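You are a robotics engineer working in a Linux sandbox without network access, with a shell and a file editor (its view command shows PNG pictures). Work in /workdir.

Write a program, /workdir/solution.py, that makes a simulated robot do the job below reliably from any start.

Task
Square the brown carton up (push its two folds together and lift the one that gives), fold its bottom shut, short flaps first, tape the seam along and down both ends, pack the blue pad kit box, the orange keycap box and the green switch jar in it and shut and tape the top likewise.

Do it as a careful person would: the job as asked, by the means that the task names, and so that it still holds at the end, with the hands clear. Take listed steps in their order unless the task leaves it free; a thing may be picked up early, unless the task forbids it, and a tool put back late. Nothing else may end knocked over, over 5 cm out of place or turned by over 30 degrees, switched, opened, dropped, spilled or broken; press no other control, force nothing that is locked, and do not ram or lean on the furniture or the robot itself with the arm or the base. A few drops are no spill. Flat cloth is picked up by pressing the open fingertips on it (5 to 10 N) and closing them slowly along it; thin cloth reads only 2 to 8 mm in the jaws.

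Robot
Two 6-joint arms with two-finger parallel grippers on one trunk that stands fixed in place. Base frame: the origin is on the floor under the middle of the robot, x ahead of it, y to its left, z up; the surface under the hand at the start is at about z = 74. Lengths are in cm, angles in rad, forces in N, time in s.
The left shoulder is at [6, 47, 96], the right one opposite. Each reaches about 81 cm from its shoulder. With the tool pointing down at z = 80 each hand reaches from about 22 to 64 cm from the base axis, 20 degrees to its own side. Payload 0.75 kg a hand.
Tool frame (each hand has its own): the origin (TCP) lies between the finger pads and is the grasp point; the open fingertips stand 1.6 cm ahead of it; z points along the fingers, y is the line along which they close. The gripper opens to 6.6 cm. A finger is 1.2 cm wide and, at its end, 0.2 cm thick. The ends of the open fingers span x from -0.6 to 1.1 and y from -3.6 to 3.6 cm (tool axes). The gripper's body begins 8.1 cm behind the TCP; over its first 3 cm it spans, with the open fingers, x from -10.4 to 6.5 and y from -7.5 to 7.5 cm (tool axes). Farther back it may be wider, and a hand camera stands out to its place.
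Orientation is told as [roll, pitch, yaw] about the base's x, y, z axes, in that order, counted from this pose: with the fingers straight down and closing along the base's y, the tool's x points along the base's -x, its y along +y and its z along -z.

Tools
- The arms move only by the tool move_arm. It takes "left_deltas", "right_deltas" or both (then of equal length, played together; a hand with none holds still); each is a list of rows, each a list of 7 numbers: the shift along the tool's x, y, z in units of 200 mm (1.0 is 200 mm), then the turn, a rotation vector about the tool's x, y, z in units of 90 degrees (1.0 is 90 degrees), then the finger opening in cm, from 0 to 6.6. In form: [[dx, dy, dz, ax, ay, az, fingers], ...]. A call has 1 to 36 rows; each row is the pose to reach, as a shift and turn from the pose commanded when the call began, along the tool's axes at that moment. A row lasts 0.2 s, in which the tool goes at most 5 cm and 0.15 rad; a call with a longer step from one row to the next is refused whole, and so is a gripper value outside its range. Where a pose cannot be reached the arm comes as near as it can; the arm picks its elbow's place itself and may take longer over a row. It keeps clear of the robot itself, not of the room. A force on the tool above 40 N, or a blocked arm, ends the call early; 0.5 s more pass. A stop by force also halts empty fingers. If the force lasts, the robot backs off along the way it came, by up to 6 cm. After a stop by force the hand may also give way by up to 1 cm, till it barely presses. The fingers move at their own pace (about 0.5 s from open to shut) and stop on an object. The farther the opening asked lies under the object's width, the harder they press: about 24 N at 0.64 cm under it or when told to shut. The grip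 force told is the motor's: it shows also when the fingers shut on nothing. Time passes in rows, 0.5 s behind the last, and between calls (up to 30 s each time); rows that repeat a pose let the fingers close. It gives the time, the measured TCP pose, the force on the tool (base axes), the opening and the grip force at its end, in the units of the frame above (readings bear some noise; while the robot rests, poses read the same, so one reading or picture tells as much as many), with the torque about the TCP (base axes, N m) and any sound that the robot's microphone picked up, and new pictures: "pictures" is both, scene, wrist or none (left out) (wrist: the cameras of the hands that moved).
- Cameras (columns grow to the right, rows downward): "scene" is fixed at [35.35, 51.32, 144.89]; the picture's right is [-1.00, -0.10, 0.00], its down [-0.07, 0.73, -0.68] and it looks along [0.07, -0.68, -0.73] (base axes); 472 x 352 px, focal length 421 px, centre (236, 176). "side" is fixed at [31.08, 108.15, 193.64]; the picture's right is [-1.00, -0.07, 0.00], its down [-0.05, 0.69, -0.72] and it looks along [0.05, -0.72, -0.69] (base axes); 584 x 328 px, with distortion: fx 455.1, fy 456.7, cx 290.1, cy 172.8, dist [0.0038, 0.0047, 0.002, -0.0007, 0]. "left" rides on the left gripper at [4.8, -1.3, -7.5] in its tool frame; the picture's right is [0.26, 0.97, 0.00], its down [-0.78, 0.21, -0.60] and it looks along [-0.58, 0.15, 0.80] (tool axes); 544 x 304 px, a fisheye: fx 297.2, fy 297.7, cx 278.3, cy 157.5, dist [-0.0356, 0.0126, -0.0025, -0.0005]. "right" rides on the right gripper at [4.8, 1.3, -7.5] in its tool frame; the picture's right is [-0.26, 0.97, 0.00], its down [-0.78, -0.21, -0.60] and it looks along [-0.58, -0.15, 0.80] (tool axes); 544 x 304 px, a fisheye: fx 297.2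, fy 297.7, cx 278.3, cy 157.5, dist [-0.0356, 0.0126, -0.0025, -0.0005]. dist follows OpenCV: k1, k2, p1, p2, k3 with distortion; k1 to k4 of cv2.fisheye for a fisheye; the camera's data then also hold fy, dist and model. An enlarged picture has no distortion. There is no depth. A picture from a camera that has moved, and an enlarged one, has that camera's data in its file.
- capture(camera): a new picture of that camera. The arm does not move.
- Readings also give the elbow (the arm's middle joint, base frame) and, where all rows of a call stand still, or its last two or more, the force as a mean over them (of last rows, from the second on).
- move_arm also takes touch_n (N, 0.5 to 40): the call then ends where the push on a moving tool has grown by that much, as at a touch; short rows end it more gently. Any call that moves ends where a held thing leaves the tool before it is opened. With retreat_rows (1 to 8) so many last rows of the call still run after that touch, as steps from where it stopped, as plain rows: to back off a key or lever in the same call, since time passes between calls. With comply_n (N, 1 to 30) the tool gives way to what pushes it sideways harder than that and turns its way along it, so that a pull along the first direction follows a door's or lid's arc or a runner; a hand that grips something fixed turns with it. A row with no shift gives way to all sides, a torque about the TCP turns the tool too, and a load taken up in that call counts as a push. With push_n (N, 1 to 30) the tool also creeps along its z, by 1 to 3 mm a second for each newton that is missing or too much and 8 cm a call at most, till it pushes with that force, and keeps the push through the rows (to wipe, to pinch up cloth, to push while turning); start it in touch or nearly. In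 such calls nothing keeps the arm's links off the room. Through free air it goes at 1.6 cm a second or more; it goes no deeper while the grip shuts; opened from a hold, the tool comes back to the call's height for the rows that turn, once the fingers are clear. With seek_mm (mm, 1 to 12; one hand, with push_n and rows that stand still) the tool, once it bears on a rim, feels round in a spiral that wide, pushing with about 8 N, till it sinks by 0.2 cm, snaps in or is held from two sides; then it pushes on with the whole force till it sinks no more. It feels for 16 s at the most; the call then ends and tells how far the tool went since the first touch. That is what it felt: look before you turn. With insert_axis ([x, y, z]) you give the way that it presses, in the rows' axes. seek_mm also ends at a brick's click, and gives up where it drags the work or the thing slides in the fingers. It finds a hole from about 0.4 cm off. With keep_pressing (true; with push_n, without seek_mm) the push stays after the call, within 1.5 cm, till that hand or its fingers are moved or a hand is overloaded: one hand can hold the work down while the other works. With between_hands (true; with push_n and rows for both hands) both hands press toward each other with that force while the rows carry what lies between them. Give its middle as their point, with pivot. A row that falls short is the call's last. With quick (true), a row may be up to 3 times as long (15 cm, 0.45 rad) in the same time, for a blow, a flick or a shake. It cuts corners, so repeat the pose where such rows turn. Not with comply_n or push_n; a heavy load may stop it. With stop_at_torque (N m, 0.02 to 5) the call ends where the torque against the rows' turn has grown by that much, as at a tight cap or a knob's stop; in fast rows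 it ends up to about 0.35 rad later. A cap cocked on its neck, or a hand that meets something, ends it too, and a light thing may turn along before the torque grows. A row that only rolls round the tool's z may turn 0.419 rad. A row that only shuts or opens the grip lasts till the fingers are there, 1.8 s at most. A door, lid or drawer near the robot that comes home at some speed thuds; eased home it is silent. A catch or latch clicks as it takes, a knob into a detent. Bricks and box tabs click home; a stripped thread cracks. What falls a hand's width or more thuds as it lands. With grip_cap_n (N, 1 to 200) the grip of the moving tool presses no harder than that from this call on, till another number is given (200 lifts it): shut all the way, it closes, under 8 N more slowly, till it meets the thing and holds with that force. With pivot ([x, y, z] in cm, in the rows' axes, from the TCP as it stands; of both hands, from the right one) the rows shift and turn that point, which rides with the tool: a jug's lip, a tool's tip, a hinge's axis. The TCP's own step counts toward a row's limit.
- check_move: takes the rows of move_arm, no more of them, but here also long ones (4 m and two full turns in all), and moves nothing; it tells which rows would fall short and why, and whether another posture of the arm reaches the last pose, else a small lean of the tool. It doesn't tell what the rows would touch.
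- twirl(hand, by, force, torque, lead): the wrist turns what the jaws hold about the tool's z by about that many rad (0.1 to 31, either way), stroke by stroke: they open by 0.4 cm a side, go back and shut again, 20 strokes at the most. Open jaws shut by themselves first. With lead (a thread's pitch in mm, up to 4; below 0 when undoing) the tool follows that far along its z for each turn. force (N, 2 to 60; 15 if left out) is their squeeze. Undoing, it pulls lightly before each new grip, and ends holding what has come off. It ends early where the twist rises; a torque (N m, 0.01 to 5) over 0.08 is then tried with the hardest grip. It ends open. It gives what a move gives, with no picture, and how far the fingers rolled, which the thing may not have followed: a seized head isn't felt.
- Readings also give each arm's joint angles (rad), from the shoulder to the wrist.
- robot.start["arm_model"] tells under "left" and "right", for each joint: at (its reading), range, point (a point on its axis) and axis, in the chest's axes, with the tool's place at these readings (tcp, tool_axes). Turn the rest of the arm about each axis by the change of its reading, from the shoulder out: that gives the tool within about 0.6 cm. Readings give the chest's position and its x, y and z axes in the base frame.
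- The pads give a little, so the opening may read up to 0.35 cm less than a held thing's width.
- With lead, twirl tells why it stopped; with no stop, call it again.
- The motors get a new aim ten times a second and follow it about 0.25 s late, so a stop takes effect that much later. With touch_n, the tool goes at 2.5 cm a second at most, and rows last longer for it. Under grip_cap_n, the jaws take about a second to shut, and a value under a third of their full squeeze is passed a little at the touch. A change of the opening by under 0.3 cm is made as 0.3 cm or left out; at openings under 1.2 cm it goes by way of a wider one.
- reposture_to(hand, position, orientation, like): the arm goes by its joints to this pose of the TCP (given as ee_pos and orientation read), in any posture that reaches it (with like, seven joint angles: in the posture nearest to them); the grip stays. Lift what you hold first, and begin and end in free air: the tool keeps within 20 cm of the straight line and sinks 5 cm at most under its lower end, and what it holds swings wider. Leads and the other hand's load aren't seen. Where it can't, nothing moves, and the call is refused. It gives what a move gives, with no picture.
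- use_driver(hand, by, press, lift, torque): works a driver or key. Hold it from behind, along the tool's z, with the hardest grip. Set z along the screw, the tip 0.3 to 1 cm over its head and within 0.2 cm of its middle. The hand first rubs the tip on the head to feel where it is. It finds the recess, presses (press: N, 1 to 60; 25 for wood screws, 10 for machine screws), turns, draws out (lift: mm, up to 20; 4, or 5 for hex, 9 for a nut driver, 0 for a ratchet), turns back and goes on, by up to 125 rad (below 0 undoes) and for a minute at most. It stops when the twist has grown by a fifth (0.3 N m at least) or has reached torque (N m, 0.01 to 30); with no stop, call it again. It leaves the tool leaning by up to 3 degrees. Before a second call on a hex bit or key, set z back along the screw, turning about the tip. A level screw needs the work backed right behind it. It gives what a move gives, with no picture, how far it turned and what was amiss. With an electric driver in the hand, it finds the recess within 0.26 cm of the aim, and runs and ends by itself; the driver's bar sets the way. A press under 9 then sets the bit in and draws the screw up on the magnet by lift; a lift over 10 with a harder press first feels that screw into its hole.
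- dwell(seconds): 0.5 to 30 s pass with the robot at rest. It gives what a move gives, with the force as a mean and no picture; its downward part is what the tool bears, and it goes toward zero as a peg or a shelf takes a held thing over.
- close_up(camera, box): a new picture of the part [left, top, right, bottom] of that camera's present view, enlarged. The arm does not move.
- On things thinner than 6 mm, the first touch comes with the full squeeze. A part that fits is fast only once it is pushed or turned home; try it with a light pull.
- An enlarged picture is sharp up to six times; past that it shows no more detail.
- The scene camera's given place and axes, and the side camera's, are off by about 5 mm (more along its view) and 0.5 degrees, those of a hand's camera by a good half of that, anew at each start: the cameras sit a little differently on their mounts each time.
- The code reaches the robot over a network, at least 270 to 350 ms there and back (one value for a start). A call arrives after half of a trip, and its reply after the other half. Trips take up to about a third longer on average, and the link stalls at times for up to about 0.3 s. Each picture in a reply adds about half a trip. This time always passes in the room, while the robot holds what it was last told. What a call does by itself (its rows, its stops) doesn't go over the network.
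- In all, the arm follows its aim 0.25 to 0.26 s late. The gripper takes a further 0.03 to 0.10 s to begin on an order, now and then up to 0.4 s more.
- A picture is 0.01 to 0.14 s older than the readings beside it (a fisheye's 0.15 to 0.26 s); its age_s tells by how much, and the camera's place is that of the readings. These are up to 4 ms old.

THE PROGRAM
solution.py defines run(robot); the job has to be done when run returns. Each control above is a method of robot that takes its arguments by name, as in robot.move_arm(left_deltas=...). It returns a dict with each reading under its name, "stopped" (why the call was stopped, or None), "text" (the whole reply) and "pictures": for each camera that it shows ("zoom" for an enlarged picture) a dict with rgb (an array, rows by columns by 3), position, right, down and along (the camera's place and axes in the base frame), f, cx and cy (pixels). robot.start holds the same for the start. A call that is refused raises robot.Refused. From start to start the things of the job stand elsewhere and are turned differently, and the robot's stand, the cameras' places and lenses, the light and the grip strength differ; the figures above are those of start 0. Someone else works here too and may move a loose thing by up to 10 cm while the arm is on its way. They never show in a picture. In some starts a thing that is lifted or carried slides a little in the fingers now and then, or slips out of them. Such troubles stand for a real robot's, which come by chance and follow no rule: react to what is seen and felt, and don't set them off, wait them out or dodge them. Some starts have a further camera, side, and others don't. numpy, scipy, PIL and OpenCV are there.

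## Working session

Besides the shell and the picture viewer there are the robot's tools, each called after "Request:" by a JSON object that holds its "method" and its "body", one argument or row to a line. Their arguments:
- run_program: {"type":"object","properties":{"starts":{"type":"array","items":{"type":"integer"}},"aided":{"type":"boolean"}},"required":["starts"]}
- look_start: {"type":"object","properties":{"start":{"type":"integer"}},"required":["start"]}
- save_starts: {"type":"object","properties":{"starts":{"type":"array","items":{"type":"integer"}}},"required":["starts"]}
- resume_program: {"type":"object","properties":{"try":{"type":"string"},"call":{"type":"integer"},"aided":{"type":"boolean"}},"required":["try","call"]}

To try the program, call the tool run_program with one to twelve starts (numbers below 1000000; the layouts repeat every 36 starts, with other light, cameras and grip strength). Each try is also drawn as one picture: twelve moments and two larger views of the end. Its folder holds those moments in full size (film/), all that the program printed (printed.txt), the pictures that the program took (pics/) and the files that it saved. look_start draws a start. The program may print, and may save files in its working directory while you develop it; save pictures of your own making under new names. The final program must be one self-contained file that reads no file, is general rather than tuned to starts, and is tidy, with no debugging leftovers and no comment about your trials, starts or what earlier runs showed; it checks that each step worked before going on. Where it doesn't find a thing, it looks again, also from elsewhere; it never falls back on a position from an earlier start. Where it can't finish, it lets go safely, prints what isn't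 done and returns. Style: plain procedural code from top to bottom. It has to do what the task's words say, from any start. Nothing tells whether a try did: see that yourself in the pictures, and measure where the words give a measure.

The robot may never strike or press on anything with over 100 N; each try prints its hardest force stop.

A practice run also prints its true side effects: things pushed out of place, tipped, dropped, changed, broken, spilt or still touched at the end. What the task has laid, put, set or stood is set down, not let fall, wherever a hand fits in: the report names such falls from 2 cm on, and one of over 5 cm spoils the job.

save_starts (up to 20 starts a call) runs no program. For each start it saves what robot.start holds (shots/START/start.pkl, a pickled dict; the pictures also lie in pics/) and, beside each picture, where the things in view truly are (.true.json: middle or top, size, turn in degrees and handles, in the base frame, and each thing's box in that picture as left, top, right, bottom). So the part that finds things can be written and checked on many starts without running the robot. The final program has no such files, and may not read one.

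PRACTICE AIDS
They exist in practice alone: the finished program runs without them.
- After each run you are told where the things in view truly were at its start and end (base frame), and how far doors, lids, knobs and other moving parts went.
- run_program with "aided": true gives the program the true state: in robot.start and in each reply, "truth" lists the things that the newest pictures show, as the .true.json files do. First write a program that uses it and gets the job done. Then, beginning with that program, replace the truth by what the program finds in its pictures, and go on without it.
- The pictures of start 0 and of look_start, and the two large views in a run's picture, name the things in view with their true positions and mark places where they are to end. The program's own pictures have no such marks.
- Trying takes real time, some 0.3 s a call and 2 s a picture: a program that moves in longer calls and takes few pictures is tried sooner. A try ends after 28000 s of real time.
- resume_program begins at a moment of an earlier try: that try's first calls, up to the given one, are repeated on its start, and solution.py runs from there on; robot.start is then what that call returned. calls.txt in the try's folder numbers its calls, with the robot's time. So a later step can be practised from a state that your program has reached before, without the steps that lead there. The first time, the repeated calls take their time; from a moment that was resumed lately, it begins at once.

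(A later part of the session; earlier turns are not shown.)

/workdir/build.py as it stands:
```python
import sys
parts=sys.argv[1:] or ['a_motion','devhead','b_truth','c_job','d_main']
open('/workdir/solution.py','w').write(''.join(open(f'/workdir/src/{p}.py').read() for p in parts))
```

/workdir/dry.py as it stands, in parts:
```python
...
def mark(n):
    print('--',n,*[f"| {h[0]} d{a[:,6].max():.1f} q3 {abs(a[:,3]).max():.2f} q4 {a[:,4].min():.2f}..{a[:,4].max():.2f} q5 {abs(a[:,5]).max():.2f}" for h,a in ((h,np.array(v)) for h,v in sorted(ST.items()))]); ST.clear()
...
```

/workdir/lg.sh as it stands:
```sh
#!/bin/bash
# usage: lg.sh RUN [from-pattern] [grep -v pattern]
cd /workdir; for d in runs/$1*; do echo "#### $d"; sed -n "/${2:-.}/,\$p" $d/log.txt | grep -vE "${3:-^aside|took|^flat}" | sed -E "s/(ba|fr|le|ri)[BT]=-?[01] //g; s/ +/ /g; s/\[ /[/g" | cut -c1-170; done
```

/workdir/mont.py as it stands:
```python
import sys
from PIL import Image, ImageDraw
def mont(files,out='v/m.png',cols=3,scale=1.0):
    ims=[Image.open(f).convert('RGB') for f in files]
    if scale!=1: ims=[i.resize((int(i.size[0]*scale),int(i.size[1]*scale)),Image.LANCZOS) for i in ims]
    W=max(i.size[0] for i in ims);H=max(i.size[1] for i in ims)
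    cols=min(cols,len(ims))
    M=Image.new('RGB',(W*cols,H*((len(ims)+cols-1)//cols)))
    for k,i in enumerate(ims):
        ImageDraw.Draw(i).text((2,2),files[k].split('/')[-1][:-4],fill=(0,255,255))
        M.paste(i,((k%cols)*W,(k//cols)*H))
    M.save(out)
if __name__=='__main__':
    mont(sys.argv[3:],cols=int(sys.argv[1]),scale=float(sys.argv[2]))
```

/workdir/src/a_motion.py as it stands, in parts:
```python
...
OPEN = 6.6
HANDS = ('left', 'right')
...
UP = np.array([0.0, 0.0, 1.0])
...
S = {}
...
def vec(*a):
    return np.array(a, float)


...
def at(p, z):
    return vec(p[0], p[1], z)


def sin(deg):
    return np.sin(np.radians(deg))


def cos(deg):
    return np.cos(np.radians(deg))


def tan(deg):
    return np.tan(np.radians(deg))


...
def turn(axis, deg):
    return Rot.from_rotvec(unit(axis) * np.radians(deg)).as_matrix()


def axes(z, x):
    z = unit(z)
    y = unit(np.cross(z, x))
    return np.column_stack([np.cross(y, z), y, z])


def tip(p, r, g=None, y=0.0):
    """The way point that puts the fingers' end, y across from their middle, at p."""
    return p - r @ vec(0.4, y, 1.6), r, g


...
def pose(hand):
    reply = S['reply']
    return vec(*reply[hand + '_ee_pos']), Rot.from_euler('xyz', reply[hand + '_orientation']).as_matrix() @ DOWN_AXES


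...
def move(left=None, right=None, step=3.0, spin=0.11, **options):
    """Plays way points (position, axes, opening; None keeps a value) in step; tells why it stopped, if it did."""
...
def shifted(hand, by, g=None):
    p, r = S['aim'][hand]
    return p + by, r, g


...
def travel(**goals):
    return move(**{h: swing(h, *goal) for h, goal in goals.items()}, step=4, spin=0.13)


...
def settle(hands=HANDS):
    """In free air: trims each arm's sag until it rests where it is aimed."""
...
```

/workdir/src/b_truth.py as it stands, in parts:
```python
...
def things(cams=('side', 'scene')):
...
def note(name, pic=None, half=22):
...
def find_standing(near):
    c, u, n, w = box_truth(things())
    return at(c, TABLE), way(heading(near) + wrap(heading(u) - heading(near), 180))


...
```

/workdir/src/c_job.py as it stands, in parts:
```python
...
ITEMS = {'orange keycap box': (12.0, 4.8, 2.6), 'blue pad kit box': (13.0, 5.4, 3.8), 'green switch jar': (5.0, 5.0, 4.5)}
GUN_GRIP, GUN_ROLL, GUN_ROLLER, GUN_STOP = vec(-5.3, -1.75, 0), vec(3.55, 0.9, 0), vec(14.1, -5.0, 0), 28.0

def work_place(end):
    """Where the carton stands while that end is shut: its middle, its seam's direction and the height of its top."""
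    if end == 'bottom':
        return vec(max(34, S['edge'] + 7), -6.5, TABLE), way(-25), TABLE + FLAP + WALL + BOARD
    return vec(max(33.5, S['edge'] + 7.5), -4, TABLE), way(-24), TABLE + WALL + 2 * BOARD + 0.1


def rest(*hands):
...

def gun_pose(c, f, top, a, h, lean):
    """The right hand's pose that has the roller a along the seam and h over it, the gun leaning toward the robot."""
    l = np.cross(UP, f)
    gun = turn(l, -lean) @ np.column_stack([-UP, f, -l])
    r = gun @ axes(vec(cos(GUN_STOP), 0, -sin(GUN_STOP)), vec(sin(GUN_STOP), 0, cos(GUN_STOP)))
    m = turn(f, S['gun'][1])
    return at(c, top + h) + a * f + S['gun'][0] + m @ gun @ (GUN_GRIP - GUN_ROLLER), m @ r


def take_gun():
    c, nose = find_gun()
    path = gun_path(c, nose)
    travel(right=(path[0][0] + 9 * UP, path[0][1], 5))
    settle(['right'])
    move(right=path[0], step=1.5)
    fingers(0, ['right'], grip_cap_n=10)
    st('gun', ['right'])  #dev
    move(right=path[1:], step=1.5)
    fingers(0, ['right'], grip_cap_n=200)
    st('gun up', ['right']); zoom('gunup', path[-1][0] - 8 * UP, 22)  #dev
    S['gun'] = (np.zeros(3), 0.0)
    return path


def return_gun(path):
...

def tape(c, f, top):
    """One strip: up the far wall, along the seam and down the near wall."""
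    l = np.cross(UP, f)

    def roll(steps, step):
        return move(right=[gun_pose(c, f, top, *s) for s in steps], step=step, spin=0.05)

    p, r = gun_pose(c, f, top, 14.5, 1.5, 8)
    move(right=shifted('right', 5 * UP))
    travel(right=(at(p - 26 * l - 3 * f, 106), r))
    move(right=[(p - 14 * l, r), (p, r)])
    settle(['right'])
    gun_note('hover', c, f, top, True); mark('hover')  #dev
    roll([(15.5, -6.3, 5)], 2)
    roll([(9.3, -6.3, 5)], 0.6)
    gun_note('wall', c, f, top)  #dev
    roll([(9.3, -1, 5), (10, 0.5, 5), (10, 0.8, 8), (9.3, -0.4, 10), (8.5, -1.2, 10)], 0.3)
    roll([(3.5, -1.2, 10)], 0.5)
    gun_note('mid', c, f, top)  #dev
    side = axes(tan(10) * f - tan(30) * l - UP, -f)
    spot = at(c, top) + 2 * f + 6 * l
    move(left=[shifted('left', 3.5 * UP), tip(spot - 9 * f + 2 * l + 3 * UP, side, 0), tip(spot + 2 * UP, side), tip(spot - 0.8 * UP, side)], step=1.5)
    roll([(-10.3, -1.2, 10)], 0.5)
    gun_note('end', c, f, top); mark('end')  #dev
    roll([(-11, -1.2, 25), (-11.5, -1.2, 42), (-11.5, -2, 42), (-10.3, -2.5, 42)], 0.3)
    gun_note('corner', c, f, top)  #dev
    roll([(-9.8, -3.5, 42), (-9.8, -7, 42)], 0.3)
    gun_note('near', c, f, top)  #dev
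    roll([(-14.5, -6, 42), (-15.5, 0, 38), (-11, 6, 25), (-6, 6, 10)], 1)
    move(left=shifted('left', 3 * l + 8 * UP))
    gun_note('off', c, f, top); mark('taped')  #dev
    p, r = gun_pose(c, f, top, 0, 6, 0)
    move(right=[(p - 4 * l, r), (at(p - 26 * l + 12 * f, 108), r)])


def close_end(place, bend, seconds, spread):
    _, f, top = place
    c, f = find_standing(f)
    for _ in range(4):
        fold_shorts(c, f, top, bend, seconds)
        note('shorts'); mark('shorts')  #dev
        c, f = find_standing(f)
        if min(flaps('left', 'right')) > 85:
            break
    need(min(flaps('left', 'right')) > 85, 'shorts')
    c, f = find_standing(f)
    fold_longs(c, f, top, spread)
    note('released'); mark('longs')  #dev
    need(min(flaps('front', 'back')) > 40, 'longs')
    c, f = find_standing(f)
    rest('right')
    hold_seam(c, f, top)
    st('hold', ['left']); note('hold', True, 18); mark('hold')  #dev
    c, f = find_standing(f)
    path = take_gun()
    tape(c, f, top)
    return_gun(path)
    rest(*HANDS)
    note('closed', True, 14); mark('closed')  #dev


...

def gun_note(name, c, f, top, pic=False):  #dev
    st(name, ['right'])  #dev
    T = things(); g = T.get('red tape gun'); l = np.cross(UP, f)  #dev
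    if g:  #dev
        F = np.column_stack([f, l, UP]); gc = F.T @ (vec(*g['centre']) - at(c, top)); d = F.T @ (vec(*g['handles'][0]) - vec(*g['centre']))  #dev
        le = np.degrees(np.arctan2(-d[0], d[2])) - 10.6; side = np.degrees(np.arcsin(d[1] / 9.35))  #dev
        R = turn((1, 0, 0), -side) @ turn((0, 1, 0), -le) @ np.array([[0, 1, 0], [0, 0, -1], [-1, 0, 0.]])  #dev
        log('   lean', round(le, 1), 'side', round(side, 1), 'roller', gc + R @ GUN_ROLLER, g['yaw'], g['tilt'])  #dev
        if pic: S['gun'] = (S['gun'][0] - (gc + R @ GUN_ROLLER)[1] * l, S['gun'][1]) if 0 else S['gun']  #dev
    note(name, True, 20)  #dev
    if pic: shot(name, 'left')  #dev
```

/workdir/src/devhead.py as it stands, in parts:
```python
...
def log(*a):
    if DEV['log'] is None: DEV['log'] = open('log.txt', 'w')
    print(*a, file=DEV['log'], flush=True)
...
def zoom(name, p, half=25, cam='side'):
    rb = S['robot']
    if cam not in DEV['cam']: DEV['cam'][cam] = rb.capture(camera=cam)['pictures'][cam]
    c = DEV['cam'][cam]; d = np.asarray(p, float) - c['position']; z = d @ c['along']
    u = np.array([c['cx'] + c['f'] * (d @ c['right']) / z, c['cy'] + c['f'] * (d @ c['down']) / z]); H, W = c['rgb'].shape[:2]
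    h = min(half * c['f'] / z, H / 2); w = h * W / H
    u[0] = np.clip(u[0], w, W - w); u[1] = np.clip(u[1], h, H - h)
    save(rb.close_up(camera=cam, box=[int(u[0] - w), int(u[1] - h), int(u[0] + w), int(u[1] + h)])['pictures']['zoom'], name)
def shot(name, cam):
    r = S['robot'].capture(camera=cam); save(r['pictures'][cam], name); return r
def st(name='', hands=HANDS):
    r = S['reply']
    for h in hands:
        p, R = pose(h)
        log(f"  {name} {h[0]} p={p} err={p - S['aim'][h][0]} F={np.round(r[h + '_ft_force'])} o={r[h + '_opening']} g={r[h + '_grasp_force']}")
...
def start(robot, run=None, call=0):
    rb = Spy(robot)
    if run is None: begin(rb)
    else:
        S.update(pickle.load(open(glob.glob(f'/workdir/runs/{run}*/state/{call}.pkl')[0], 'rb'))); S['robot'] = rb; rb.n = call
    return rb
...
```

```bash
cd /workdir; python3 mont.py 6 0.55 $(for i in $(seq 0 35); do echo shots/$i/pics/000_scene.png; done); python3 -c "
import pickle,numpy as np
np.set_printoptions(precision=0,suppress=True,linewidth=200)
for n in range(36):
    d=pickle.load(open(f'shots/{n}/start.pkl','rb')); c=d['pictures']['scene']
    print(n,np.array(c['position']),round(c['f']),c['rgb'].shape[:2],c.get('model'),'side' in d['pictures'], end=' | ' if n%3<2 else '\n')
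"
```

```text
0 [ 35.  51. 145.] 421 (352, 472) None True | 1 [ 11. -66. 144.] 484 (352, 472) None True | 2 [ 12. -79. 140.] 472 (352, 472) None True
3 [ -7.  46. 185.] 484 (352, 472) None True | 4 [ 34.  57. 182.] 484 (352, 472) None True | 5 [ 87.  64. 164.] 484 (352, 472) None True
6 [ 28. -53. 154.] 440 (352, 472) None True | 7 [ 23. -77. 145.] 484 (352, 472) None True | 8 [ 66.  35. 158.] 466 (352, 472) None True
9 [ 30. -62. 157.] 473 (352, 472) None True | 10 [ 21. -60. 155.] 484 (352, 472) None True | 11 [ -8.  29. 155.] 471 (352, 472) None True
12 [-22.  42. 178.] 484 (352, 472) None True | 13 [ 10. -74. 147.] 484 (352, 472) None True | 14 [  3.  36. 158.] 406 (352, 472) None True
15 [ 37.  82. 165.] 484 (352, 472) None True | 16 [ -1.  28. 156.] 441 (352, 472) None True | 17 [  5.  30. 155.] 412 (352, 472) None True
18 [ 28. -72. 148.] 484 (352, 472) None True | 19 [ 39.  65. 129.] 458 (352, 472) None True | 20 [-38.  58. 160.] 484 (352, 472) None True
21 [ 20. -69. 145.] 484 (352, 472) None True | 22 [ 15. -71. 139.] 484 (352, 472) None True | 23 [  7. 122. 173.] 484 (352, 472) None True
24 [ 21. -48. 155.] 484 (352, 472) None True | 25 [-36.  58. 150.] 484 (352, 472) None True | 26 [ -4.  41. 152.] 453 (352, 472) None True
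27 [ 21. -74. 146.] 480 (352, 472) None True | 28 [ 53. -59. 154.] 388 (352, 472) None True | 29 [ 16. -55. 150.] 484 (352, 472) None True
30 [  6.  62. 177.] 484 (352, 472) None True | 31 [ 28.  46. 144.] 416 (352, 472) None True | 32 [ 20. -61. 146.] 422 (352, 472) None True
33 [ -6.  31. 149.] 446 (352, 472) None True | 34 [ 26. -74. 149.] 476 (352, 472) None True | 35 [ 91.   3. 154.] 448 (352, 472) None True
```

View /workdir/v/m.png

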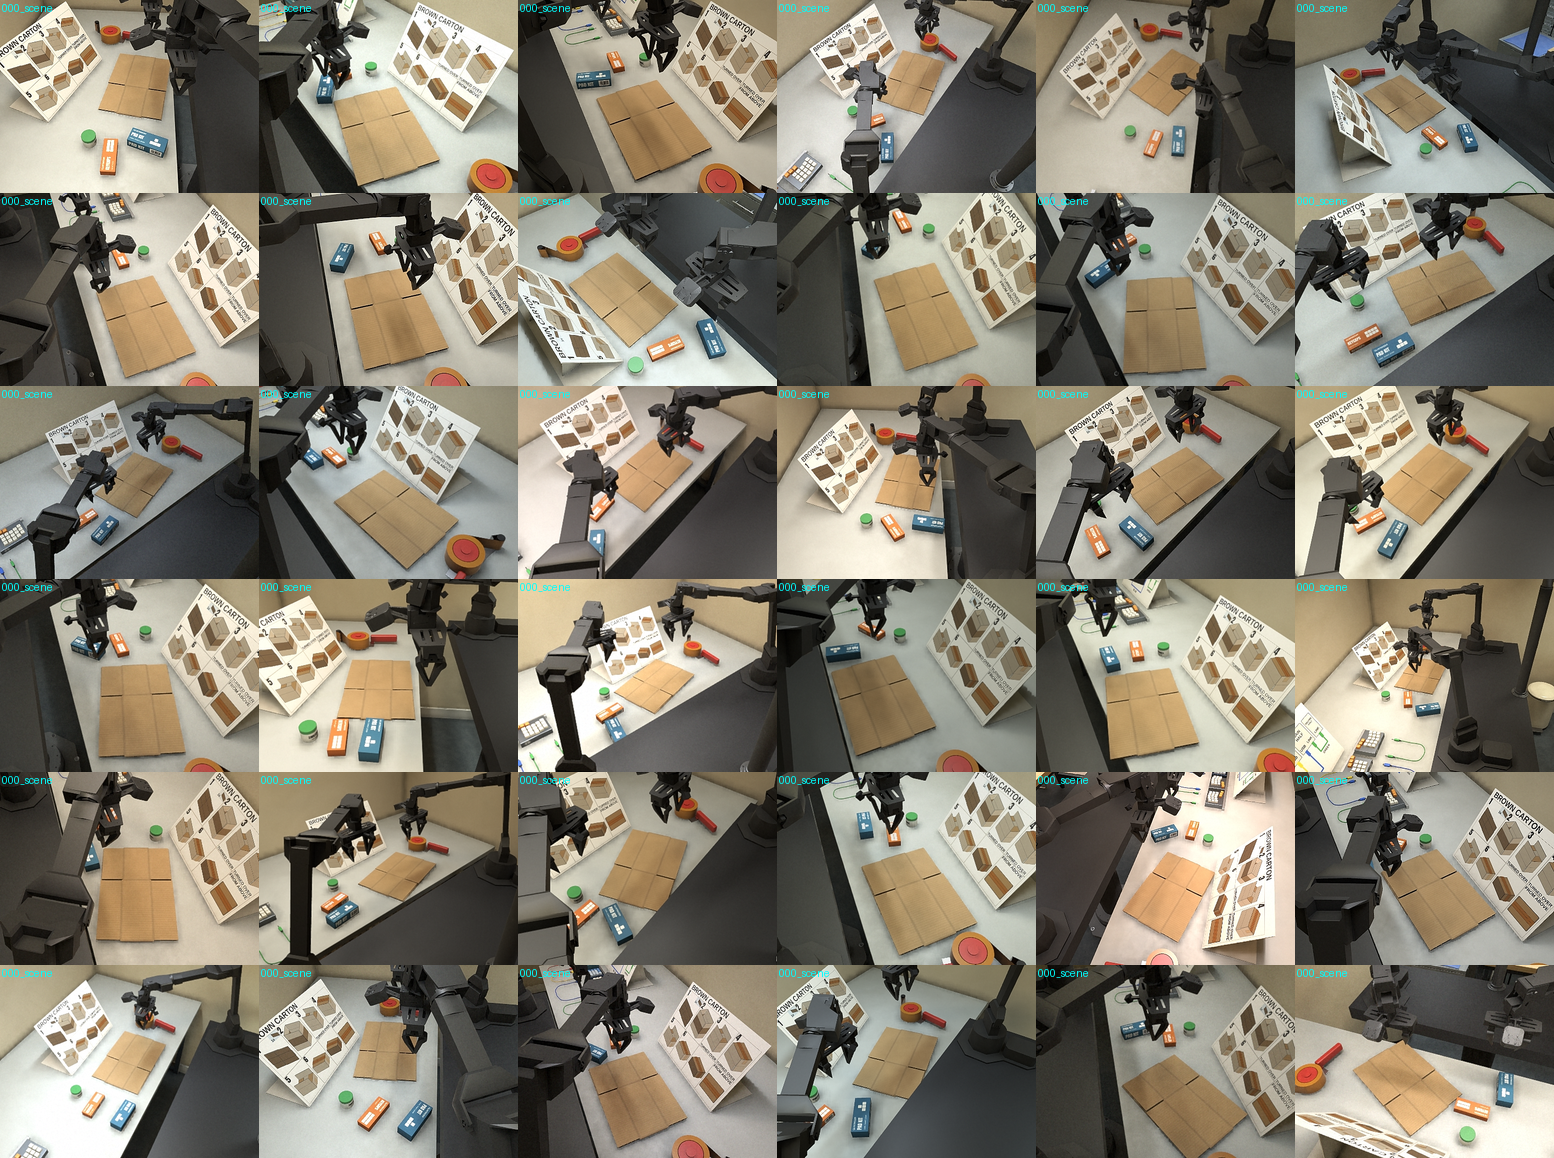

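```bash
cd /workdir; python3 - <<'EOF'
s=open('src/c_job.py').read()
a=s.index('def gun_pose'); b=s.index('def take_gun')
s=s[:a]+'''def gun_pose(c, f, top, a, h, lean):
    """The right hand's pose that has the roller a along the seam and h over it, the gun leaning toward the robot."""
    l = np.cross(UP, f)
    roller, gun = S['gun']
    r = turn(l, -lean) @ np.column_stack([-UP, f, -l]) @ gun.T
    return at(c, top + h) + a * f - r @ roller, r


'''+s[b:]
s=s.replace("""    S['gun'] = (np.zeros(3), 0.0)
""","""    gun = axes(vec(cos(GUN_STOP), 0, -sin(GUN_STOP)), vec(sin(GUN_STOP), 0, cos(GUN_STOP))).T
    S['gun'] = (gun @ (GUN_ROLLER - GUN_GRIP), gun)
""")
a=s.index('def tape('); b=s.index('def close_end')
s=s[:a]+'''def tape(c, f, top):
    """One strip: up the far wall, along the seam and down the near wall."""
    l = np.cross(UP, f)

    def roll(steps, step):
        return move(right=[gun_pose(c, f, top, *s) for s in steps], step=step, spin=0.05)

    p, r = gun_pose(c, f, top, 16, 2.5, 8)
    move(right=shifted('right', 5 * UP))
    travel(right=(at(p - 26 * l - 3 * f, 106), r))
    move(right=[(p - 14 * l, r), (p, r)])
    for _ in range(2):
        settle(['right'])
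        sight_gun(c, f, top)
        roll([(15.5, 1.5, 8)], 1)
    gun_note('hover', c, f, top, True); mark('hover')  #dev
    roll([(15.5, -6, 6)], 2)
    roll([(9.6, -6, 6)], 0.6)
    gun_note('wall', c, f, top)  #dev
    roll([(9.6, -0.5, 6), (10.3, 1.0, 6), (10.3, 1.5, 8)], 0.3)
    gun_note('over', c, f, top)  #dev
    roll([(10, -0.8, 10), (8.5, -1.0, 10)], 0.3)
    gun_note('on', c, f, top)  #dev
    roll([(2.5, -1.0, 10)], 0.5)
    gun_note('mid', c, f, top); mark('mid')  #dev
    side = axes(tan(10) * f - tan(33) * l - UP, -f)
    spot = at(c, top) + 5.5 * l
    move(left=[shifted('left', 3.5 * UP), tip(spot - 7 * f + 2 * l + 4 * UP, side), tip(spot + l + 3 * UP, side, 0), tip(spot + UP, side), tip(spot - 1.5 * UP, side)], step=1.5)
    st('side', ['left']); note('side')  #dev
    roll([(-10.6, -1.0, 10)], 0.5)
    gun_note('end', c, f, top); mark('end')  #dev
    roll([(-11, -0.8, 25), (-11.3, -0.8, 42)], 0.5)
    gun_note('tilt', c, f, top)  #dev
    roll([(-12.3, -0.8, 42), (-12, -1.8, 42), (-10, -2.3, 42)], 0.3)
    gun_note('corner', c, f, top)  #dev
    roll([(-9.6, -3.5, 42), (-9.6, -7, 42)], 0.3)
    gun_note('near', c, f, top)  #dev
    roll([(-14.5, -6, 42), (-15.5, 0, 38), (-11, 6, 25), (-6, 6, 10)], 1)
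    move(left=shifted('left', 3 * l + 8 * UP))
    gun_note('off', c, f, top); mark('taped')  #dev
    p, r = gun_pose(c, f, top, 0, 6, 0)
    move(right=[(p - 4 * l, r), (at(p - 26 * l + 12 * f, 108), r)])


'''+s[b:]
a=s.index('def gun_note')
s=s[:a]+'''def gun_truth(c, f, top):  #dev
    g = things().get('red tape gun'); l = np.cross(UP, f)  #dev
    F = np.column_stack([f, l, UP]); gc = F.T @ (vec(*g['centre']) - at(c, top)); d = F.T @ (vec(*g['handles'][0]) - vec(*g['centre']))  #dev
    le = np.degrees(np.arctan2(-d[0], d[2])) - 10.6; side = np.degrees(np.arcsin(d[1] / 9.35))  #dev
    R = turn((1, 0, 0), -side) @ turn((0, 1, 0), -le) @ np.array([[0, 1, 0], [0, 0, -1], [-1, 0, 0.]])  #dev
    return le, side, gc + R @ GUN_ROLLER, F @ R, F  #dev
def sight_gun(c, f, top):  #dev
    le, side, ro, R, F = gun_truth(c, f, top); p, r = pose('right')  #dev
    log('   sight lean', round(le, 1), 'side', round(side, 1), 'roller', ro)  #dev
    S['gun'] = (r.T @ (at(c, top) + F @ ro - p), r.T @ R)  #dev
def gun_note(name, c, f, top, pic=False):  #dev
    st(name, ['right'])  #dev
    try: le, side, ro, R, F = gun_truth(c, f, top); log('   lean', round(le, 1), 'side', round(side, 1), 'roller', ro)  #dev
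    except Exception: pass  #dev
    note(name, True, 20)  #dev
    if pic: shot(name, 'left')  #dev
'''
s=s.replace("vec(14.1, -5.0, 0), 28.0","vec(14.1, -5.0, 0), 28.0")
open('src/c_job.py','w').write(s)
EOF
cat > src/t_x.py <<'EOF'


def run(robot):
    robot = start(robot, '047_start12', 351)
    _, f, top = work_place('bottom')
    c, f = find_standing(f)
    gun = axes(vec(cos(GUN_STOP), 0, -sin(GUN_STOP)), vec(sin(GUN_STOP), 0, cos(GUN_STOP))).T
    S['gun'] = (gun @ (GUN_ROLLER - GUN_GRIP), gun)
    tape(c, f, top)
    return_gun(S['path'])
    rest(*HANDS)
    note('closed', True, 14); mark('closed')  #dev
EOF
python3 build.py a_motion devhead b_truth c_job t_x
```

```text
(no output)
```

Request:
{"method": "resume_program", "body": {
  "try": "047_start12",
  "call": 351,
  "aided": true
}}

```text
start 12: the program ran to its end; ended at 611 s after 100 calls; force stops 0; side effects: none; picture: runs/048_start12/film.png
truly, at the start (base frame, cm): brown carton middle [43.1, -11.8, 74.2], turned -73.0 degrees; blue pad kit box middle [31.2, 10.4, 75.9], turned -75.0 degrees; brown carton inside top [38.8, -13.1, 81.8], turned -73.0 degrees; orange keycap box middle [42.0, 14.3, 75.3], turned -89.0 degrees; green switch jar middle [55.4, 6.4, 76.2], turned -58.0 degrees; brown carton back wall middle [47.4, -26.2, 75.1], turned to 178.0 degrees (shut 90.0, open 0.0); brown carton back bottom flap middle [38.9, -28.7, 75.1], turned to 0.0 degrees (shut 90.0, open 0.0); brown carton right wall middle [48.4, -29.6, 74.4], turned to 2.0 degrees (shut 90.0, open 0.0); brown carton right bottom flap middle [40.3, -32.0, 74.4], turned to -0.0 degrees (shut 90.0, open 0.0); brown carton back top flap middle [55.9, -23.6, 75.1], turned to 0.0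 degrees (shut 90.0, open 0.0); brown carton right top flap middle [56.5, -27.1, 74.4], turned to -0.0 degrees (shut 90.0, open 0.0); brown carton front bottom flap middle [34.6, -14.4, 74.2], turned to 0.0 degrees (shut 90.0, open 0.0); brown carton left wall middle [42.1, -8.5, 74.8], turned to 2.0 degrees (shut 90.0, open 0.0); brown carton left bottom flap middle [34.0, -10.9, 74.8], turned to 0.0 degrees (shut 90.0, open 0.0); brown carton front top flap middle [51.6, -9.3, 74.2], turned to 0.0 degrees (shut 90.0, open 0.0); brown carton left top flap middle [50.2, -6.0, 74.8], turned to 0.0 degrees (shut 90.0, open 0.0)
truly, at the end (base frame, cm): brown carton middle [37.0, 0.9, 86.6], turned 154.0 degrees; blue pad kit box middle [31.7, 22.7, 75.9], turned 0.0 degrees; brown carton inside top [33.6, -6.0, 91.1], turned 154.0 degrees; orange keycap box middle [48.0, 20.0, 75.3], turned -45.0 degrees; green switch jar middle [54.0, 25.4, 76.3], turned -46.0 degrees; brown carton back bottom flap middle [31.3, -9.1, 91.7], turned to 90.3 degrees (shut 90.0, open 0.0); brown carton back wall middle [29.6, -12.6, 86.6], turned to 92.6 degrees (shut 90.0, open 0.0); brown carton left bottom flap middle [40.0, -8.9, 91.3], turned to 90.2 degrees (shut 90.0, open 0.0); brown carton right bottom flap middle [26.7, -2.7, 91.3], turned to 90.0 degrees (shut 90.0, open 0.0); brown carton front bottom flap middle [35.3, -2.5, 91.7], turned to 90.3 degrees (shut 90.0, open 0.0); brown carton left wall middle [43.3, -10.8, 86.6], turned to 87.4 degrees (shut 90.0, open 0.0); brown carton right wall middle [23.3, -0.9, 86.6], turned to 87.4 degrees (shut 90.0, open 0.0); brown carton back top flap middle [29.7, -12.5, 77.8], turned to 1.5 degrees (shut 90.0, open 0.0); green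 cable middle [33.8, 43.5, 74.3]; green plug middle [43.4, 38.5, 74.5], turned -90.0 degrees; brown carton left top flap middle [43.3, -10.8, 78.2], turned to 0.3 degrees (shut 90.0, open 0.0)
truly, parts that move: brown carton back wall turns from 90 (shut) to 0 (open) degrees: 178 at the start, 92.6 to 178 on the way, 92.6 at the end; brown carton back bottom flap turns from 90 (shut) to 0 (open) degrees: 0 at the start, 0 to 90.4 on the way, 90.3 at the end; brown carton right wall turns from 90 (shut) to 0 (open) degrees: 2 at the start, 2 to 87.4 on the way, 87.4 at the end; brown carton right bottom flap turns from 90 (shut) to 0 (open) degrees: -0 at the start, -0 to 90.1 on the way, 90 at the end; brown carton back top flap turns from 90 (shut) to 0 (open) degrees: 0 at the start, 0 to 2.4 on the way, 1.5 at the end; brown carton right top flap turns from 90 (shut) to 0 (open) degrees: -0 at the start, -0.1 to -0 on the way, -0.1 at the end; brown carton front bottom flap turns from 90 (shut) to 0 (open) degrees: 0 at the start, 0 to 90.3 on the way, 90.3 at the end; brown carton left wall turns from 90 (shut) to 0 (open) degrees: 2 at the start, 2 to 87.4 on the way, 87.4 at the end
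```

```bash
cd /workdir; ./lg.sh 048 | sed -E 's/w=\[[^]]*\] //; s/(le|ri)[BW]=(8|9)[0-9] //g'; python3 mont.py 4 0.66 runs/048*/s*.png
```

```text
#### runs/048_start12
 sight lean 11.0 side 6.6 roller [17.4 -2.5 1. ]
 sight lean 7.8 side 1.1 roller [15.4 -0.4 1.2]
 hover r p=[48. -12.6 114.9] err=[-0. -0. -0.1] F=[14. 11. 4.] o=2.16 g=32.6
 lean 8.1 side 0.3 roller [15.5 -0.1 1.4]
hover: t=476 c=[33.7 -5.5 86.6] az=153 baB=90 baT=2 frB=90 
== hover call 373 t=476
 wall r p=[44.8 -11.6 107.6] err=[1.4 -1.4 0.2] F=[15. 5. -0.] o=2.16 g=32.3
 lean 9.5 side 0.3 roller [12.7 -0.7 -5.9]
wall: t=485 c=[33.7 -5.5 86.6] az=153 baB=90 baT=2 frB=90 
 TEXT 381 heard: rip, rip
 over r p=[43.5 -10.3 115. ] err=[0.2 -0.1 0. ] F=[13. 10. 3.] o=2.16 g=32.1
 lean 9.1 side -0.3 roller [10.9 0.2 1.4]
over: t=494 c=[33.7 -5.5 86.6] az=153 baB=90 baT=2 frB=90 
 on r p=[41.9 -9.9 114.3] err=[0.8 -0.9 1.9] F=[10. 5. 8.] o=2.16 g=32.9
 lean 13.0 side -2.7 roller [10.8 0.7 1. ]
on: t=501 c=[33.7 -5.5 86.6] az=153 baB=90 baT=2 frB=90 
 TEXT 393 heard: rip, rip
 mid r p=[36.1 -6.8 114.4] err=[0.4 -0.4 2. ] F=[7. 6. 8.] o=2.16 g=32.5
 lean 12.0 side -3.0 roller [3.8 1. 1. ]
mid: t=507 c=[33.7 -5.5 86.6] az=153 baB=90 baT=2 frB=90 
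== mid call 398 t=507
 side l p=[36.4 -0.3 93.9] err=[-0.3 -0.4 1.9] F=[-1. 2. 16.] o=0.0 g=25.5
side: t=514 c=[33.4 -6.1 86.6] az=153 baB=90 frB=90 frT=-5 
 STOPPED 402 stopped in row 26 (right hand): the arm was blocked; the commanded pose is now the measured one
 end r p=[32.2 -5.4 114.1] err=[0. 0. 0.] F=[2. 3. 1.] o=2.25 g=32.6
 lean 18.4 side 0.3 roller [2.1 -0.7 1. ]
end: t=521 c=[33.4 -6.1 86.6] az=153 baB=90 frB=90 frT=-4 
== end call 407 t=521
 TEXT 408 heard: rip
 STOPPED 408 stopped in row 23 (right hand): the arm was blocked; the commanded pose is now the measured one
 tilt r p=[29.9 -4. 113.3] err=[0. 0. 0.] F=[0. 4. 4.] o=2.18 g=32.8
 lean 25.2 side 2.2 roller [1.8 -1.2 1. ]
tilt: t=529 c=[33.2 -6. 86.6] az=153 baB=90 frB=90 frT=-2 
 TEXT 414 heard: rip, rip, rip
 TEXT 415 heard: rip, rip, rip
 TEXT 416 heard: rip
 corner r p=[14.4 4.2 108.8] err=[-0. -0.1 1.1] F=[-4. 9. 11.] o=2.29 g=33.1
 lean 49.7 side -3.3 roller [-8.2 1.3 0.9]
corner: t=551 c=[33.3 -5.7 86.6] az=153 baB=90 frB=90 
 TEXT 422 heard: rip
 near r p=[15.3 4.3 105.8] err=[0.5 0.2 2.7] F=[-2. 5. 21.] o=3.02 g=33.2
 lean 60.4 side -3.6 roller [-4.7 1.8 0.9]
near: t=558 c=[33.3 -5.8 86.6] az=153 baB=90 frB=90 
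 TEXT 428 heard: rip
 off r p=[28.4 -2.4 118.2] err=[0.2 0.2 -1.2] F=[4. 8. -0.] o=2.23 g=32.3
 lean 6.3 side 2.5 roller [-6.9 -1.1 4.5]
off: t=570 c=[33.3 -5.8 86.6] az=154 baB=90 frB=90 
== taped call 434 t=570
 TEXT 435 heard: snap
{'name': 'red tape gun', 'centre': [50.5, -55.2, 76.9], 'size': [30.7, 12.5, 5.8], 'yaw': 12.0, 'tilt': 0, 'foot_top_z': [74.0, 79.8], 'handles': [[41.7, -58.9, 76.9]]}
closed: t=609 c=[33.3 -5.8 86.6] az=154 baB=90 frB=90 
== closed call 451 t=609
```

View /workdir/v/m.png

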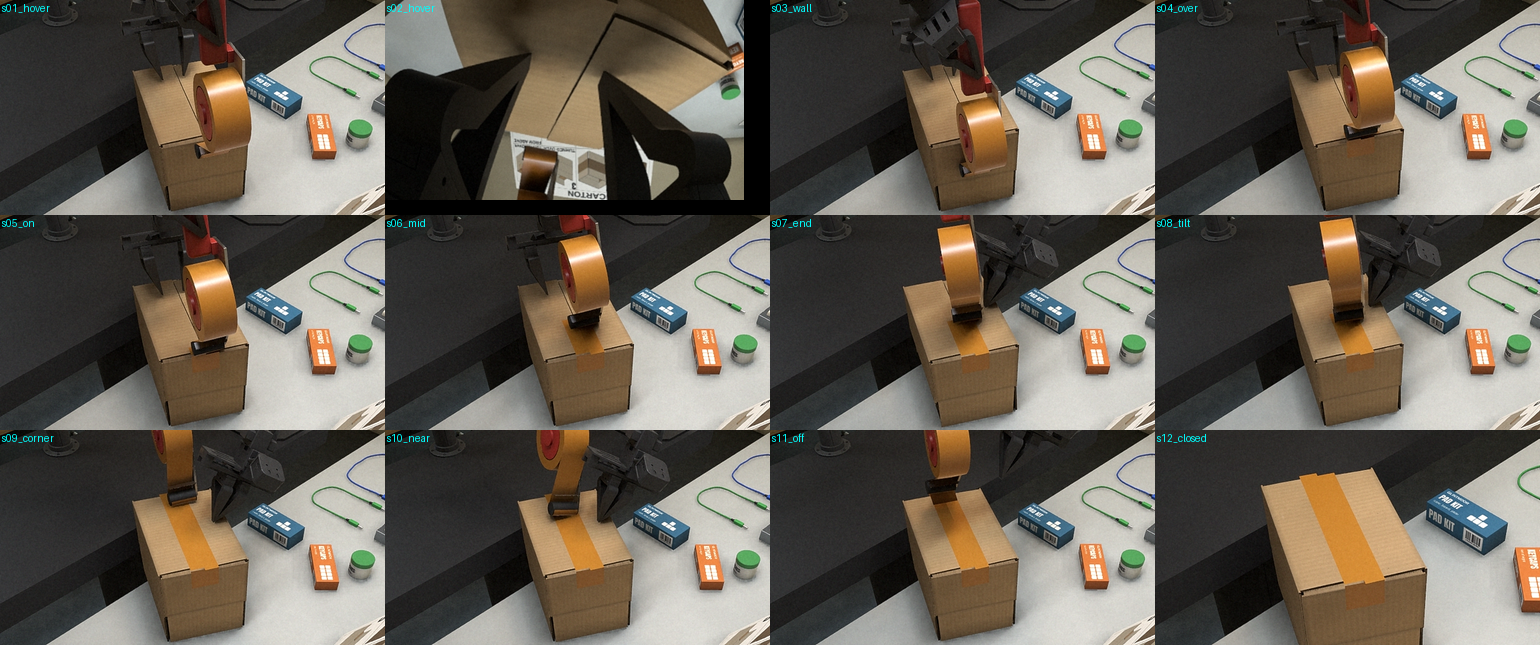

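```bash
cd /workdir
python3 - <<'EOF'
s=open('src/c_job.py').read()
a=s.index("    roll([(15.5, -6, 6)], 2)"); b=s.index("    move(left=shifted('left', 3 * l + 8 * UP))")
s=s[:a]+'''    lay(c, f, top)


def lay(c, f, top):
    l = np.cross(UP, f)

    def roll(steps, step):
        return move(right=[gun_pose(c, f, top, *s) for s in steps], step=step, spin=0.05)

    roll([(15.5, -7.5, 6)], 2)
    roll([(9.6, -7.5, 6)], 0.6)
    gun_note('wall', c, f, top)  #dev
    roll([(9.6, -0.5, 6), (10.3, 1.0, 6), (10.3, 1.5, 8), (10, -0.8, 10), (8.5, -1.0, 10)], 0.3)
    roll([(2.5, -1.0, 10)], 0.5)
    gun_note('mid', c, f, top); mark('mid')  #dev
    side = axes(tan(10) * f - l - UP, -f)
    spot = at(c, top) + 2 * f + 6 * l
    move(left=[shifted('left', 3.5 * UP), tip(spot - 8 * f + 2 * l + 4 * UP, side), tip(spot + l + 3 * UP, side, 0), tip(spot + UP, side), tip(spot - 1.5 * UP + 0.5 * l, side)], step=1.5)
    st('side', ['left']); note('side')  #dev
    roll([(-11.5, -1.0, 10)], 0.5)
    gun_note('end', c, f, top); mark('end')  #dev
    roll([(-11, 1.8, 10), (-12, 2, 25), (-14, 1.5, 42), (-14.5, -1.2, 42)], 0.7)
    gun_note('tilt', c, f, top)  #dev
    roll([(-9.6, -1.2, 42)], 0.4)
    gun_note('corner', c, f, top)  #dev
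    roll([(-9.6, -6, 42)], 0.3)
    gun_note('near', c, f, top)  #dev
    roll([(-14.5, -5.5, 42), (-15.5, 0, 38), (-11, 6, 25), (-6, 6, 10)], 1)
'''+s[b:]
open('src/c_job.py','w').write(s)
EOF
cat > src/t_x.py <<'EOF'


def run(robot):
    robot = start(robot, '048_start12', 373)
    _, f, top = work_place('bottom')
    c, f = find_standing(f)
    lay(c, f, top)
    r = axes(tan(50) * f - UP, -f)
    travel(left=(at(c, top + 3) - 22 * f, axes(tan(25) * f - UP, -f), OPEN))
    shot('nearwall', 'left')
    return_gun(S['path'])
    rest(*HANDS)
    note('closed', True, 14); mark('closed')  #dev
    zoom('sc', at(c, top - 3), 14, 'scene')
EOF
python3 build.py a_motion devhead b_truth c_job t_x
```

```text
(no output)
```

Request:
{"method": "resume_program", "body": {
  "try": "048_start12",
  "call": 373,
  "aided": true
}}

```text
start 12: the program ran to its end; ended at 600 s after 73 calls; force stops 0; side effects: none; picture: runs/049_start12/film.png
truly, at the start (base frame, cm): brown carton middle [43.1, -11.8, 74.2], turned -73.0 degrees; blue pad kit box middle [31.2, 10.4, 75.9], turned -75.0 degrees; brown carton inside top [38.8, -13.1, 81.8], turned -73.0 degrees; orange keycap box middle [42.0, 14.3, 75.3], turned -89.0 degrees; green switch jar middle [55.4, 6.4, 76.2], turned -58.0 degrees; brown carton back wall middle [47.4, -26.2, 75.1], turned to 178.0 degrees (shut 90.0, open 0.0); brown carton back bottom flap middle [38.9, -28.7, 75.1], turned to 0.0 degrees (shut 90.0, open 0.0); brown carton right wall middle [48.4, -29.6, 74.4], turned to 2.0 degrees (shut 90.0, open 0.0); brown carton right bottom flap middle [40.3, -32.0, 74.4], turned to -0.0 degrees (shut 90.0, open 0.0); brown carton back top flap middle [55.9, -23.6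, 75.1], turned to 0.0 degrees (shut 90.0, open 0.0); brown carton right top flap middle [56.5, -27.1, 74.4], turned to -0.0 degrees (shut 90.0, open 0.0); brown carton front bottom flap middle [34.6, -14.4, 74.2], turned to 0.0 degrees (shut 90.0, open 0.0); brown carton left wall middle [42.1, -8.5, 74.8], turned to 2.0 degrees (shut 90.0, open 0.0); brown carton left bottom flap middle [34.0, -10.9, 74.8], turned to 0.0 degrees (shut 90.0, open 0.0); brown carton front top flap middle [51.6, -9.3, 74.2], turned to 0.0 degrees (shut 90.0, open 0.0); brown carton left top flap middle [50.2, -6.0, 74.8], turned to 0.0 degrees (shut 90.0, open 0.0)
truly, at the end (base frame, cm): brown carton middle [33.5, 6.4, 86.6], turned 173.0 degrees; blue pad kit box middle [31.7, 22.7, 75.9], turned 0.0 degrees; brown carton inside top [32.7, -1.3, 91.1], turned 173.0 degrees; orange keycap box middle [48.0, 20.0, 75.3], turned -45.0 degrees; green switch jar middle [54.0, 25.4, 76.3], turned -46.0 degrees; brown carton front bottom flap middle [33.1, 2.6, 91.7], turned to 90.3 degrees (shut 90.0, open 0.0); brown carton right bottom flap middle [25.0, -0.5, 91.3], turned to 90.0 degrees (shut 90.0, open 0.0); brown carton back wall middle [31.1, -8.8, 86.6], turned to 92.6 degrees (shut 90.0, open 0.0); brown carton back bottom flap middle [31.6, -5.0, 91.7], turned to 90.2 degrees (shut 90.0, open 0.0); brown carton right wall middle [21.2, 0.0, 86.6], turned to 87.4 degrees (shut 90.0, open 0.0); brown carton left bottom flap middle [39.7, -1.9, 91.3], turned to 90.0 degrees (shut 90.0, open 0.0); brown carton front top flap middle [33.5, 6.3, 77.8], turned to 1.4 degrees (shut 90.0, open 0.0); green cable middle [33.8, 43.5, 74.3]; green plug middle [43.4, 38.5, 74.5], turned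 -90.0 degrees; brown carton back top flap middle [31.1, -8.8, 77.8], turned to 0.9 degrees (shut 90.0, open 0.0); brown carton left wall middle [43.4, -2.5, 86.6], turned to 87.4 degrees (shut 90.0, open 0.0)
truly, parts that move: brown carton back wall turns from 90 (shut) to 0 (open) degrees: 178 at the start, 92.6 to 178 on the way, 92.6 at the end; brown carton back bottom flap turns from 90 (shut) to 0 (open) degrees: 0 at the start, 0 to 90.3 on the way, 90.2 at the end; brown carton right wall turns from 90 (shut) to 0 (open) degrees: 2 at the start, 2 to 87.4 on the way, 87.4 at the end; brown carton right bottom flap turns from 90 (shut) to 0 (open) degrees: -0 at the start, -0 to 90 on the way, 90 at the end; brown carton back top flap turns from 90 (shut) to 0 (open) degrees: 0 at the start, 0 to 2.4 on the way, 0.9 at the end; brown carton right top flap turns from 90 (shut) to 0 (open) degrees: -0 at the start, -0.1 to -0 on the way, -0.1 at the end; brown carton front bottom flap turns from 90 (shut) to 0 (open) degrees: 0 at the start, 0 to 90.3 on the way, 90.3 at the end; brown carton left wall turns from 90 (shut) to 0 (open) degrees: 2 at the start, 2 to 87.4 on the way, 87.4 at the end
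```

```bash
cd /workdir; ./lg.sh 049 | sed -E 's/w=\[[^]]*\] //; s/(le|ri)[BW]=(8|9)[0-9] //g'; python3 mont.py 4 0.66 runs/049*/s*.png
```

```text
#### runs/049_start12
 wall r p=[44.8 -11.6 106.2] err=[1.4 -1.3 0.2] F=[16. 6. -1.] o=2.16 g=32.4
 lean 9.1 side -0.3 roller [12.6 -0.4 -7.4]
wall: t=486 c=[33.7 -5.5 86.6] az=153 baB=90 baT=2 frB=90 
 TEXT 384 heard: rip
 TEXT 385 heard: rip
 TEXT 386 heard: rip, rip
 mid r p=[36.1 -6.8 114.4] err=[0.4 -0.5 2. ] F=[8. 7. 8.] o=2.16 g=32.5
 lean 11.8 side -3.6 roller [3.7 1.1 1.1]
mid: t=504 c=[33.7 -5.5 86.6] az=153 baB=90 baT=2 frB=90 
== mid call 391 t=504
 side l p=[38.8 -0.1 93.9] err=[-0.2 -0.4 2.1] F=[-1. 2. 15.] o=0.0 g=25.1
side: t=512 c=[33.6 -5.7 86.6] az=153 baB=90 frB=90 
 TEXT 395 heard: rip, rip, rip
 end r p=[23.5 -0.5 114.3] err=[0.3 -0.4 1.9] F=[-0. -9. -4.] o=2.16 g=32.8
 lean 11.5 side -4.1 roller [-10.5 1.4 1. ]
end: t=520 c=[33.6 -5.7 86.6] az=153 baB=90 frB=90 
== end call 400 t=520
 tilt r p=[10.3 6.2 109.3] err=[-0.1 -0.1 0.5] F=[1. 3. 0.] o=2.16 g=32.7
 lean 40.9 side -3.6 roller [-15.4 1.2 -0.4]
tilt: t=530 c=[33.6 -5.7 86.6] az=153 baB=90 frB=90 
 corner r p=[13.4 4.5 108.7] err=[-1.4 0.4 -0.1] F=[-6. 16. -1.] o=2.18 g=33.1
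 lean 38.5 side -4.1 roller [-12.5 1.4 -1.4]
corner: t=536 c=[33.7 -5.8 86.6] az=154 baB=90 frB=90 
 TEXT 413 heard: snap
 near r p=[13.1 4.9 106.4] err=[-1.7 0.8 2.4] F=[-7. 11. 14.] o=2.16 g=32.6
 lean 41.1 side -3.0 roller [-12.3 1.2 -3.1]
near: t=543 c=[33.8 -5.8 86.6] az=154 baB=90 frB=90 
 off r p=[28.1 -2.6 119.5] err=[-0. -0.1 0. ] F=[0. 4. -7.] o=2.16 g=32.3
 lean 10.3 side 1.9 roller [-5.8 -0.6 6.1]
off: t=555 c=[34.2 -4.9 86.6] az=154 baB=90 frB=90 
== taped call 425 t=555
{'name': 'red tape gun', 'centre': [50.1, -53.6, 76.9], 'size': [30.7, 12.5, 5.8], 'yaw': 13.0, 'tilt': 0, 'foot_top_z': [74.0, 79.8], 'handles': [[41.4, -57.4, 76.9]]}
closed: t=598 c=[32.3 -1.2 86.6] az=174 baB=90 frB=90 
== closed call 444 t=598
```

View /workdir/v/m.png

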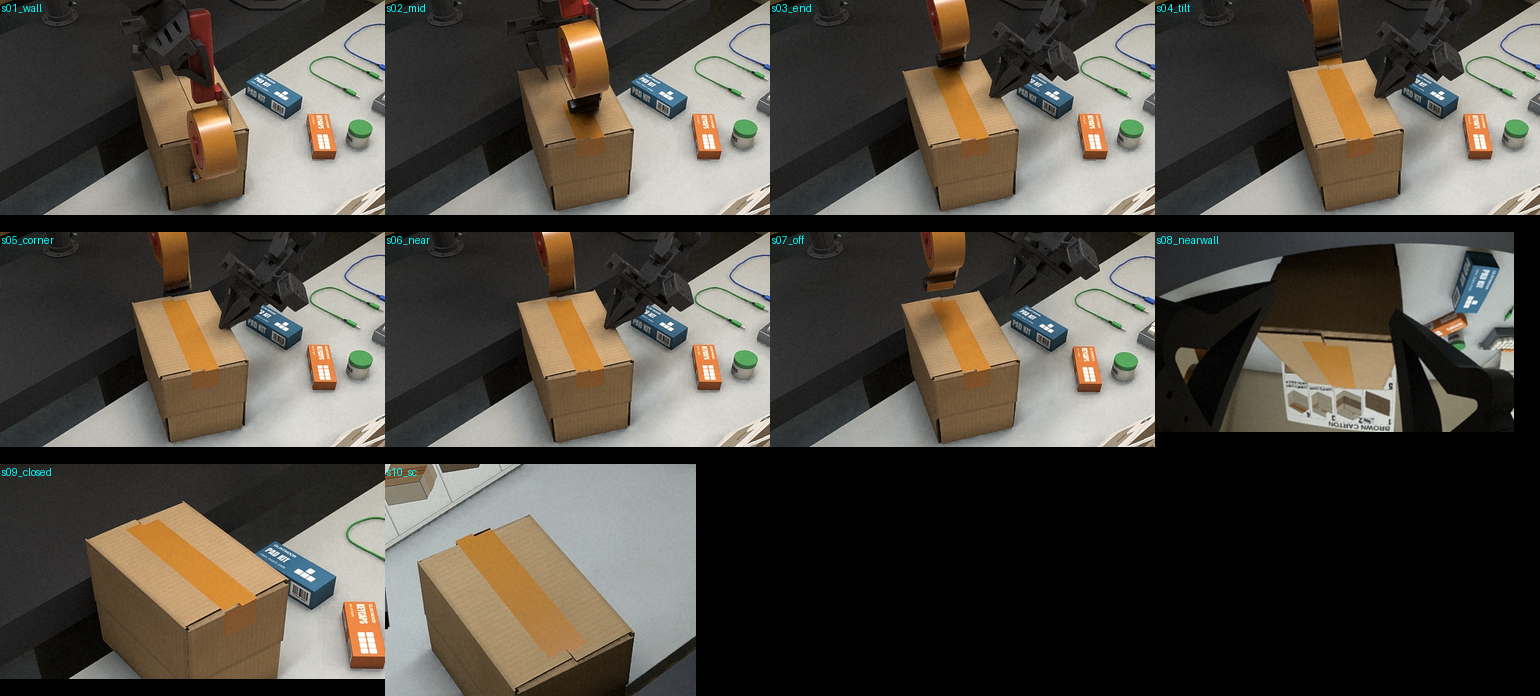

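```bash
cd /workdir
cat > src/t_x.py <<'EOF'


def run(robot):
    robot = start(robot, '049_start12', 400)
    _, f, top = work_place('bottom')
    c, f = find_standing(f)
    l = np.cross(UP, f)
    def roll(steps, step):
        return move(right=[gun_pose(c, f, top, *s) for s in steps], step=step, spin=0.05)
    roll([(-12.2, -1.0, 12), (-13.5, -0.6, 14)], 0.25)
    gun_note('drop', c, f, top); zoom('sc', at(c, top - 3) - 8 * f, 9, 'scene')
    roll([(-14.5, 0.5, 25), (-14.5, 0.5, 55), (-14.5, -0.6, 55)], 0.7)
    gun_note('tilt', c, f, top); mark('tilt')
    roll([(-9.6, -0.2, 55)], 0.4)
    gun_note('corner', c, f, top); zoom('sc', at(c, top - 3) - 8 * f, 9, 'scene')
    roll([(-9.6, -2, 55)], 0.3)
    gun_note('n1', c, f, top)
    roll([(-9.6, -4, 55)], 0.3)
    gun_note('n2', c, f, top); zoom('sc', at(c, top - 3) - 8 * f, 9, 'scene')
    roll([(-14.5, -4, 55), (-15.5, 0, 45), (-11, 6, 25), (-6, 6, 10)], 1)
    move(left=shifted('left', 3 * l + 8 * UP))
    p, r = gun_pose(c, f, top, 0, 6, 0)
    move(right=[(p - 4 * l, r), (at(p - 26 * l + 12 * f, 108), r)])
    travel(left=(at(c, top + 6) - 24 * f, axes(tan(15) * f - UP, -f), OPEN))
    shot('nearwall', 'left'); zoom('sc', at(c, top - 3) - 8 * f, 9, 'scene')
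EOF
sed -i "s/    note(name, True, 20)  #dev/    note(name, DEV.get('pics'), 20)  #dev/" src/c_job.py
python3 build.py a_motion devhead b_truth c_job t_x
```

```text
(no output)
```

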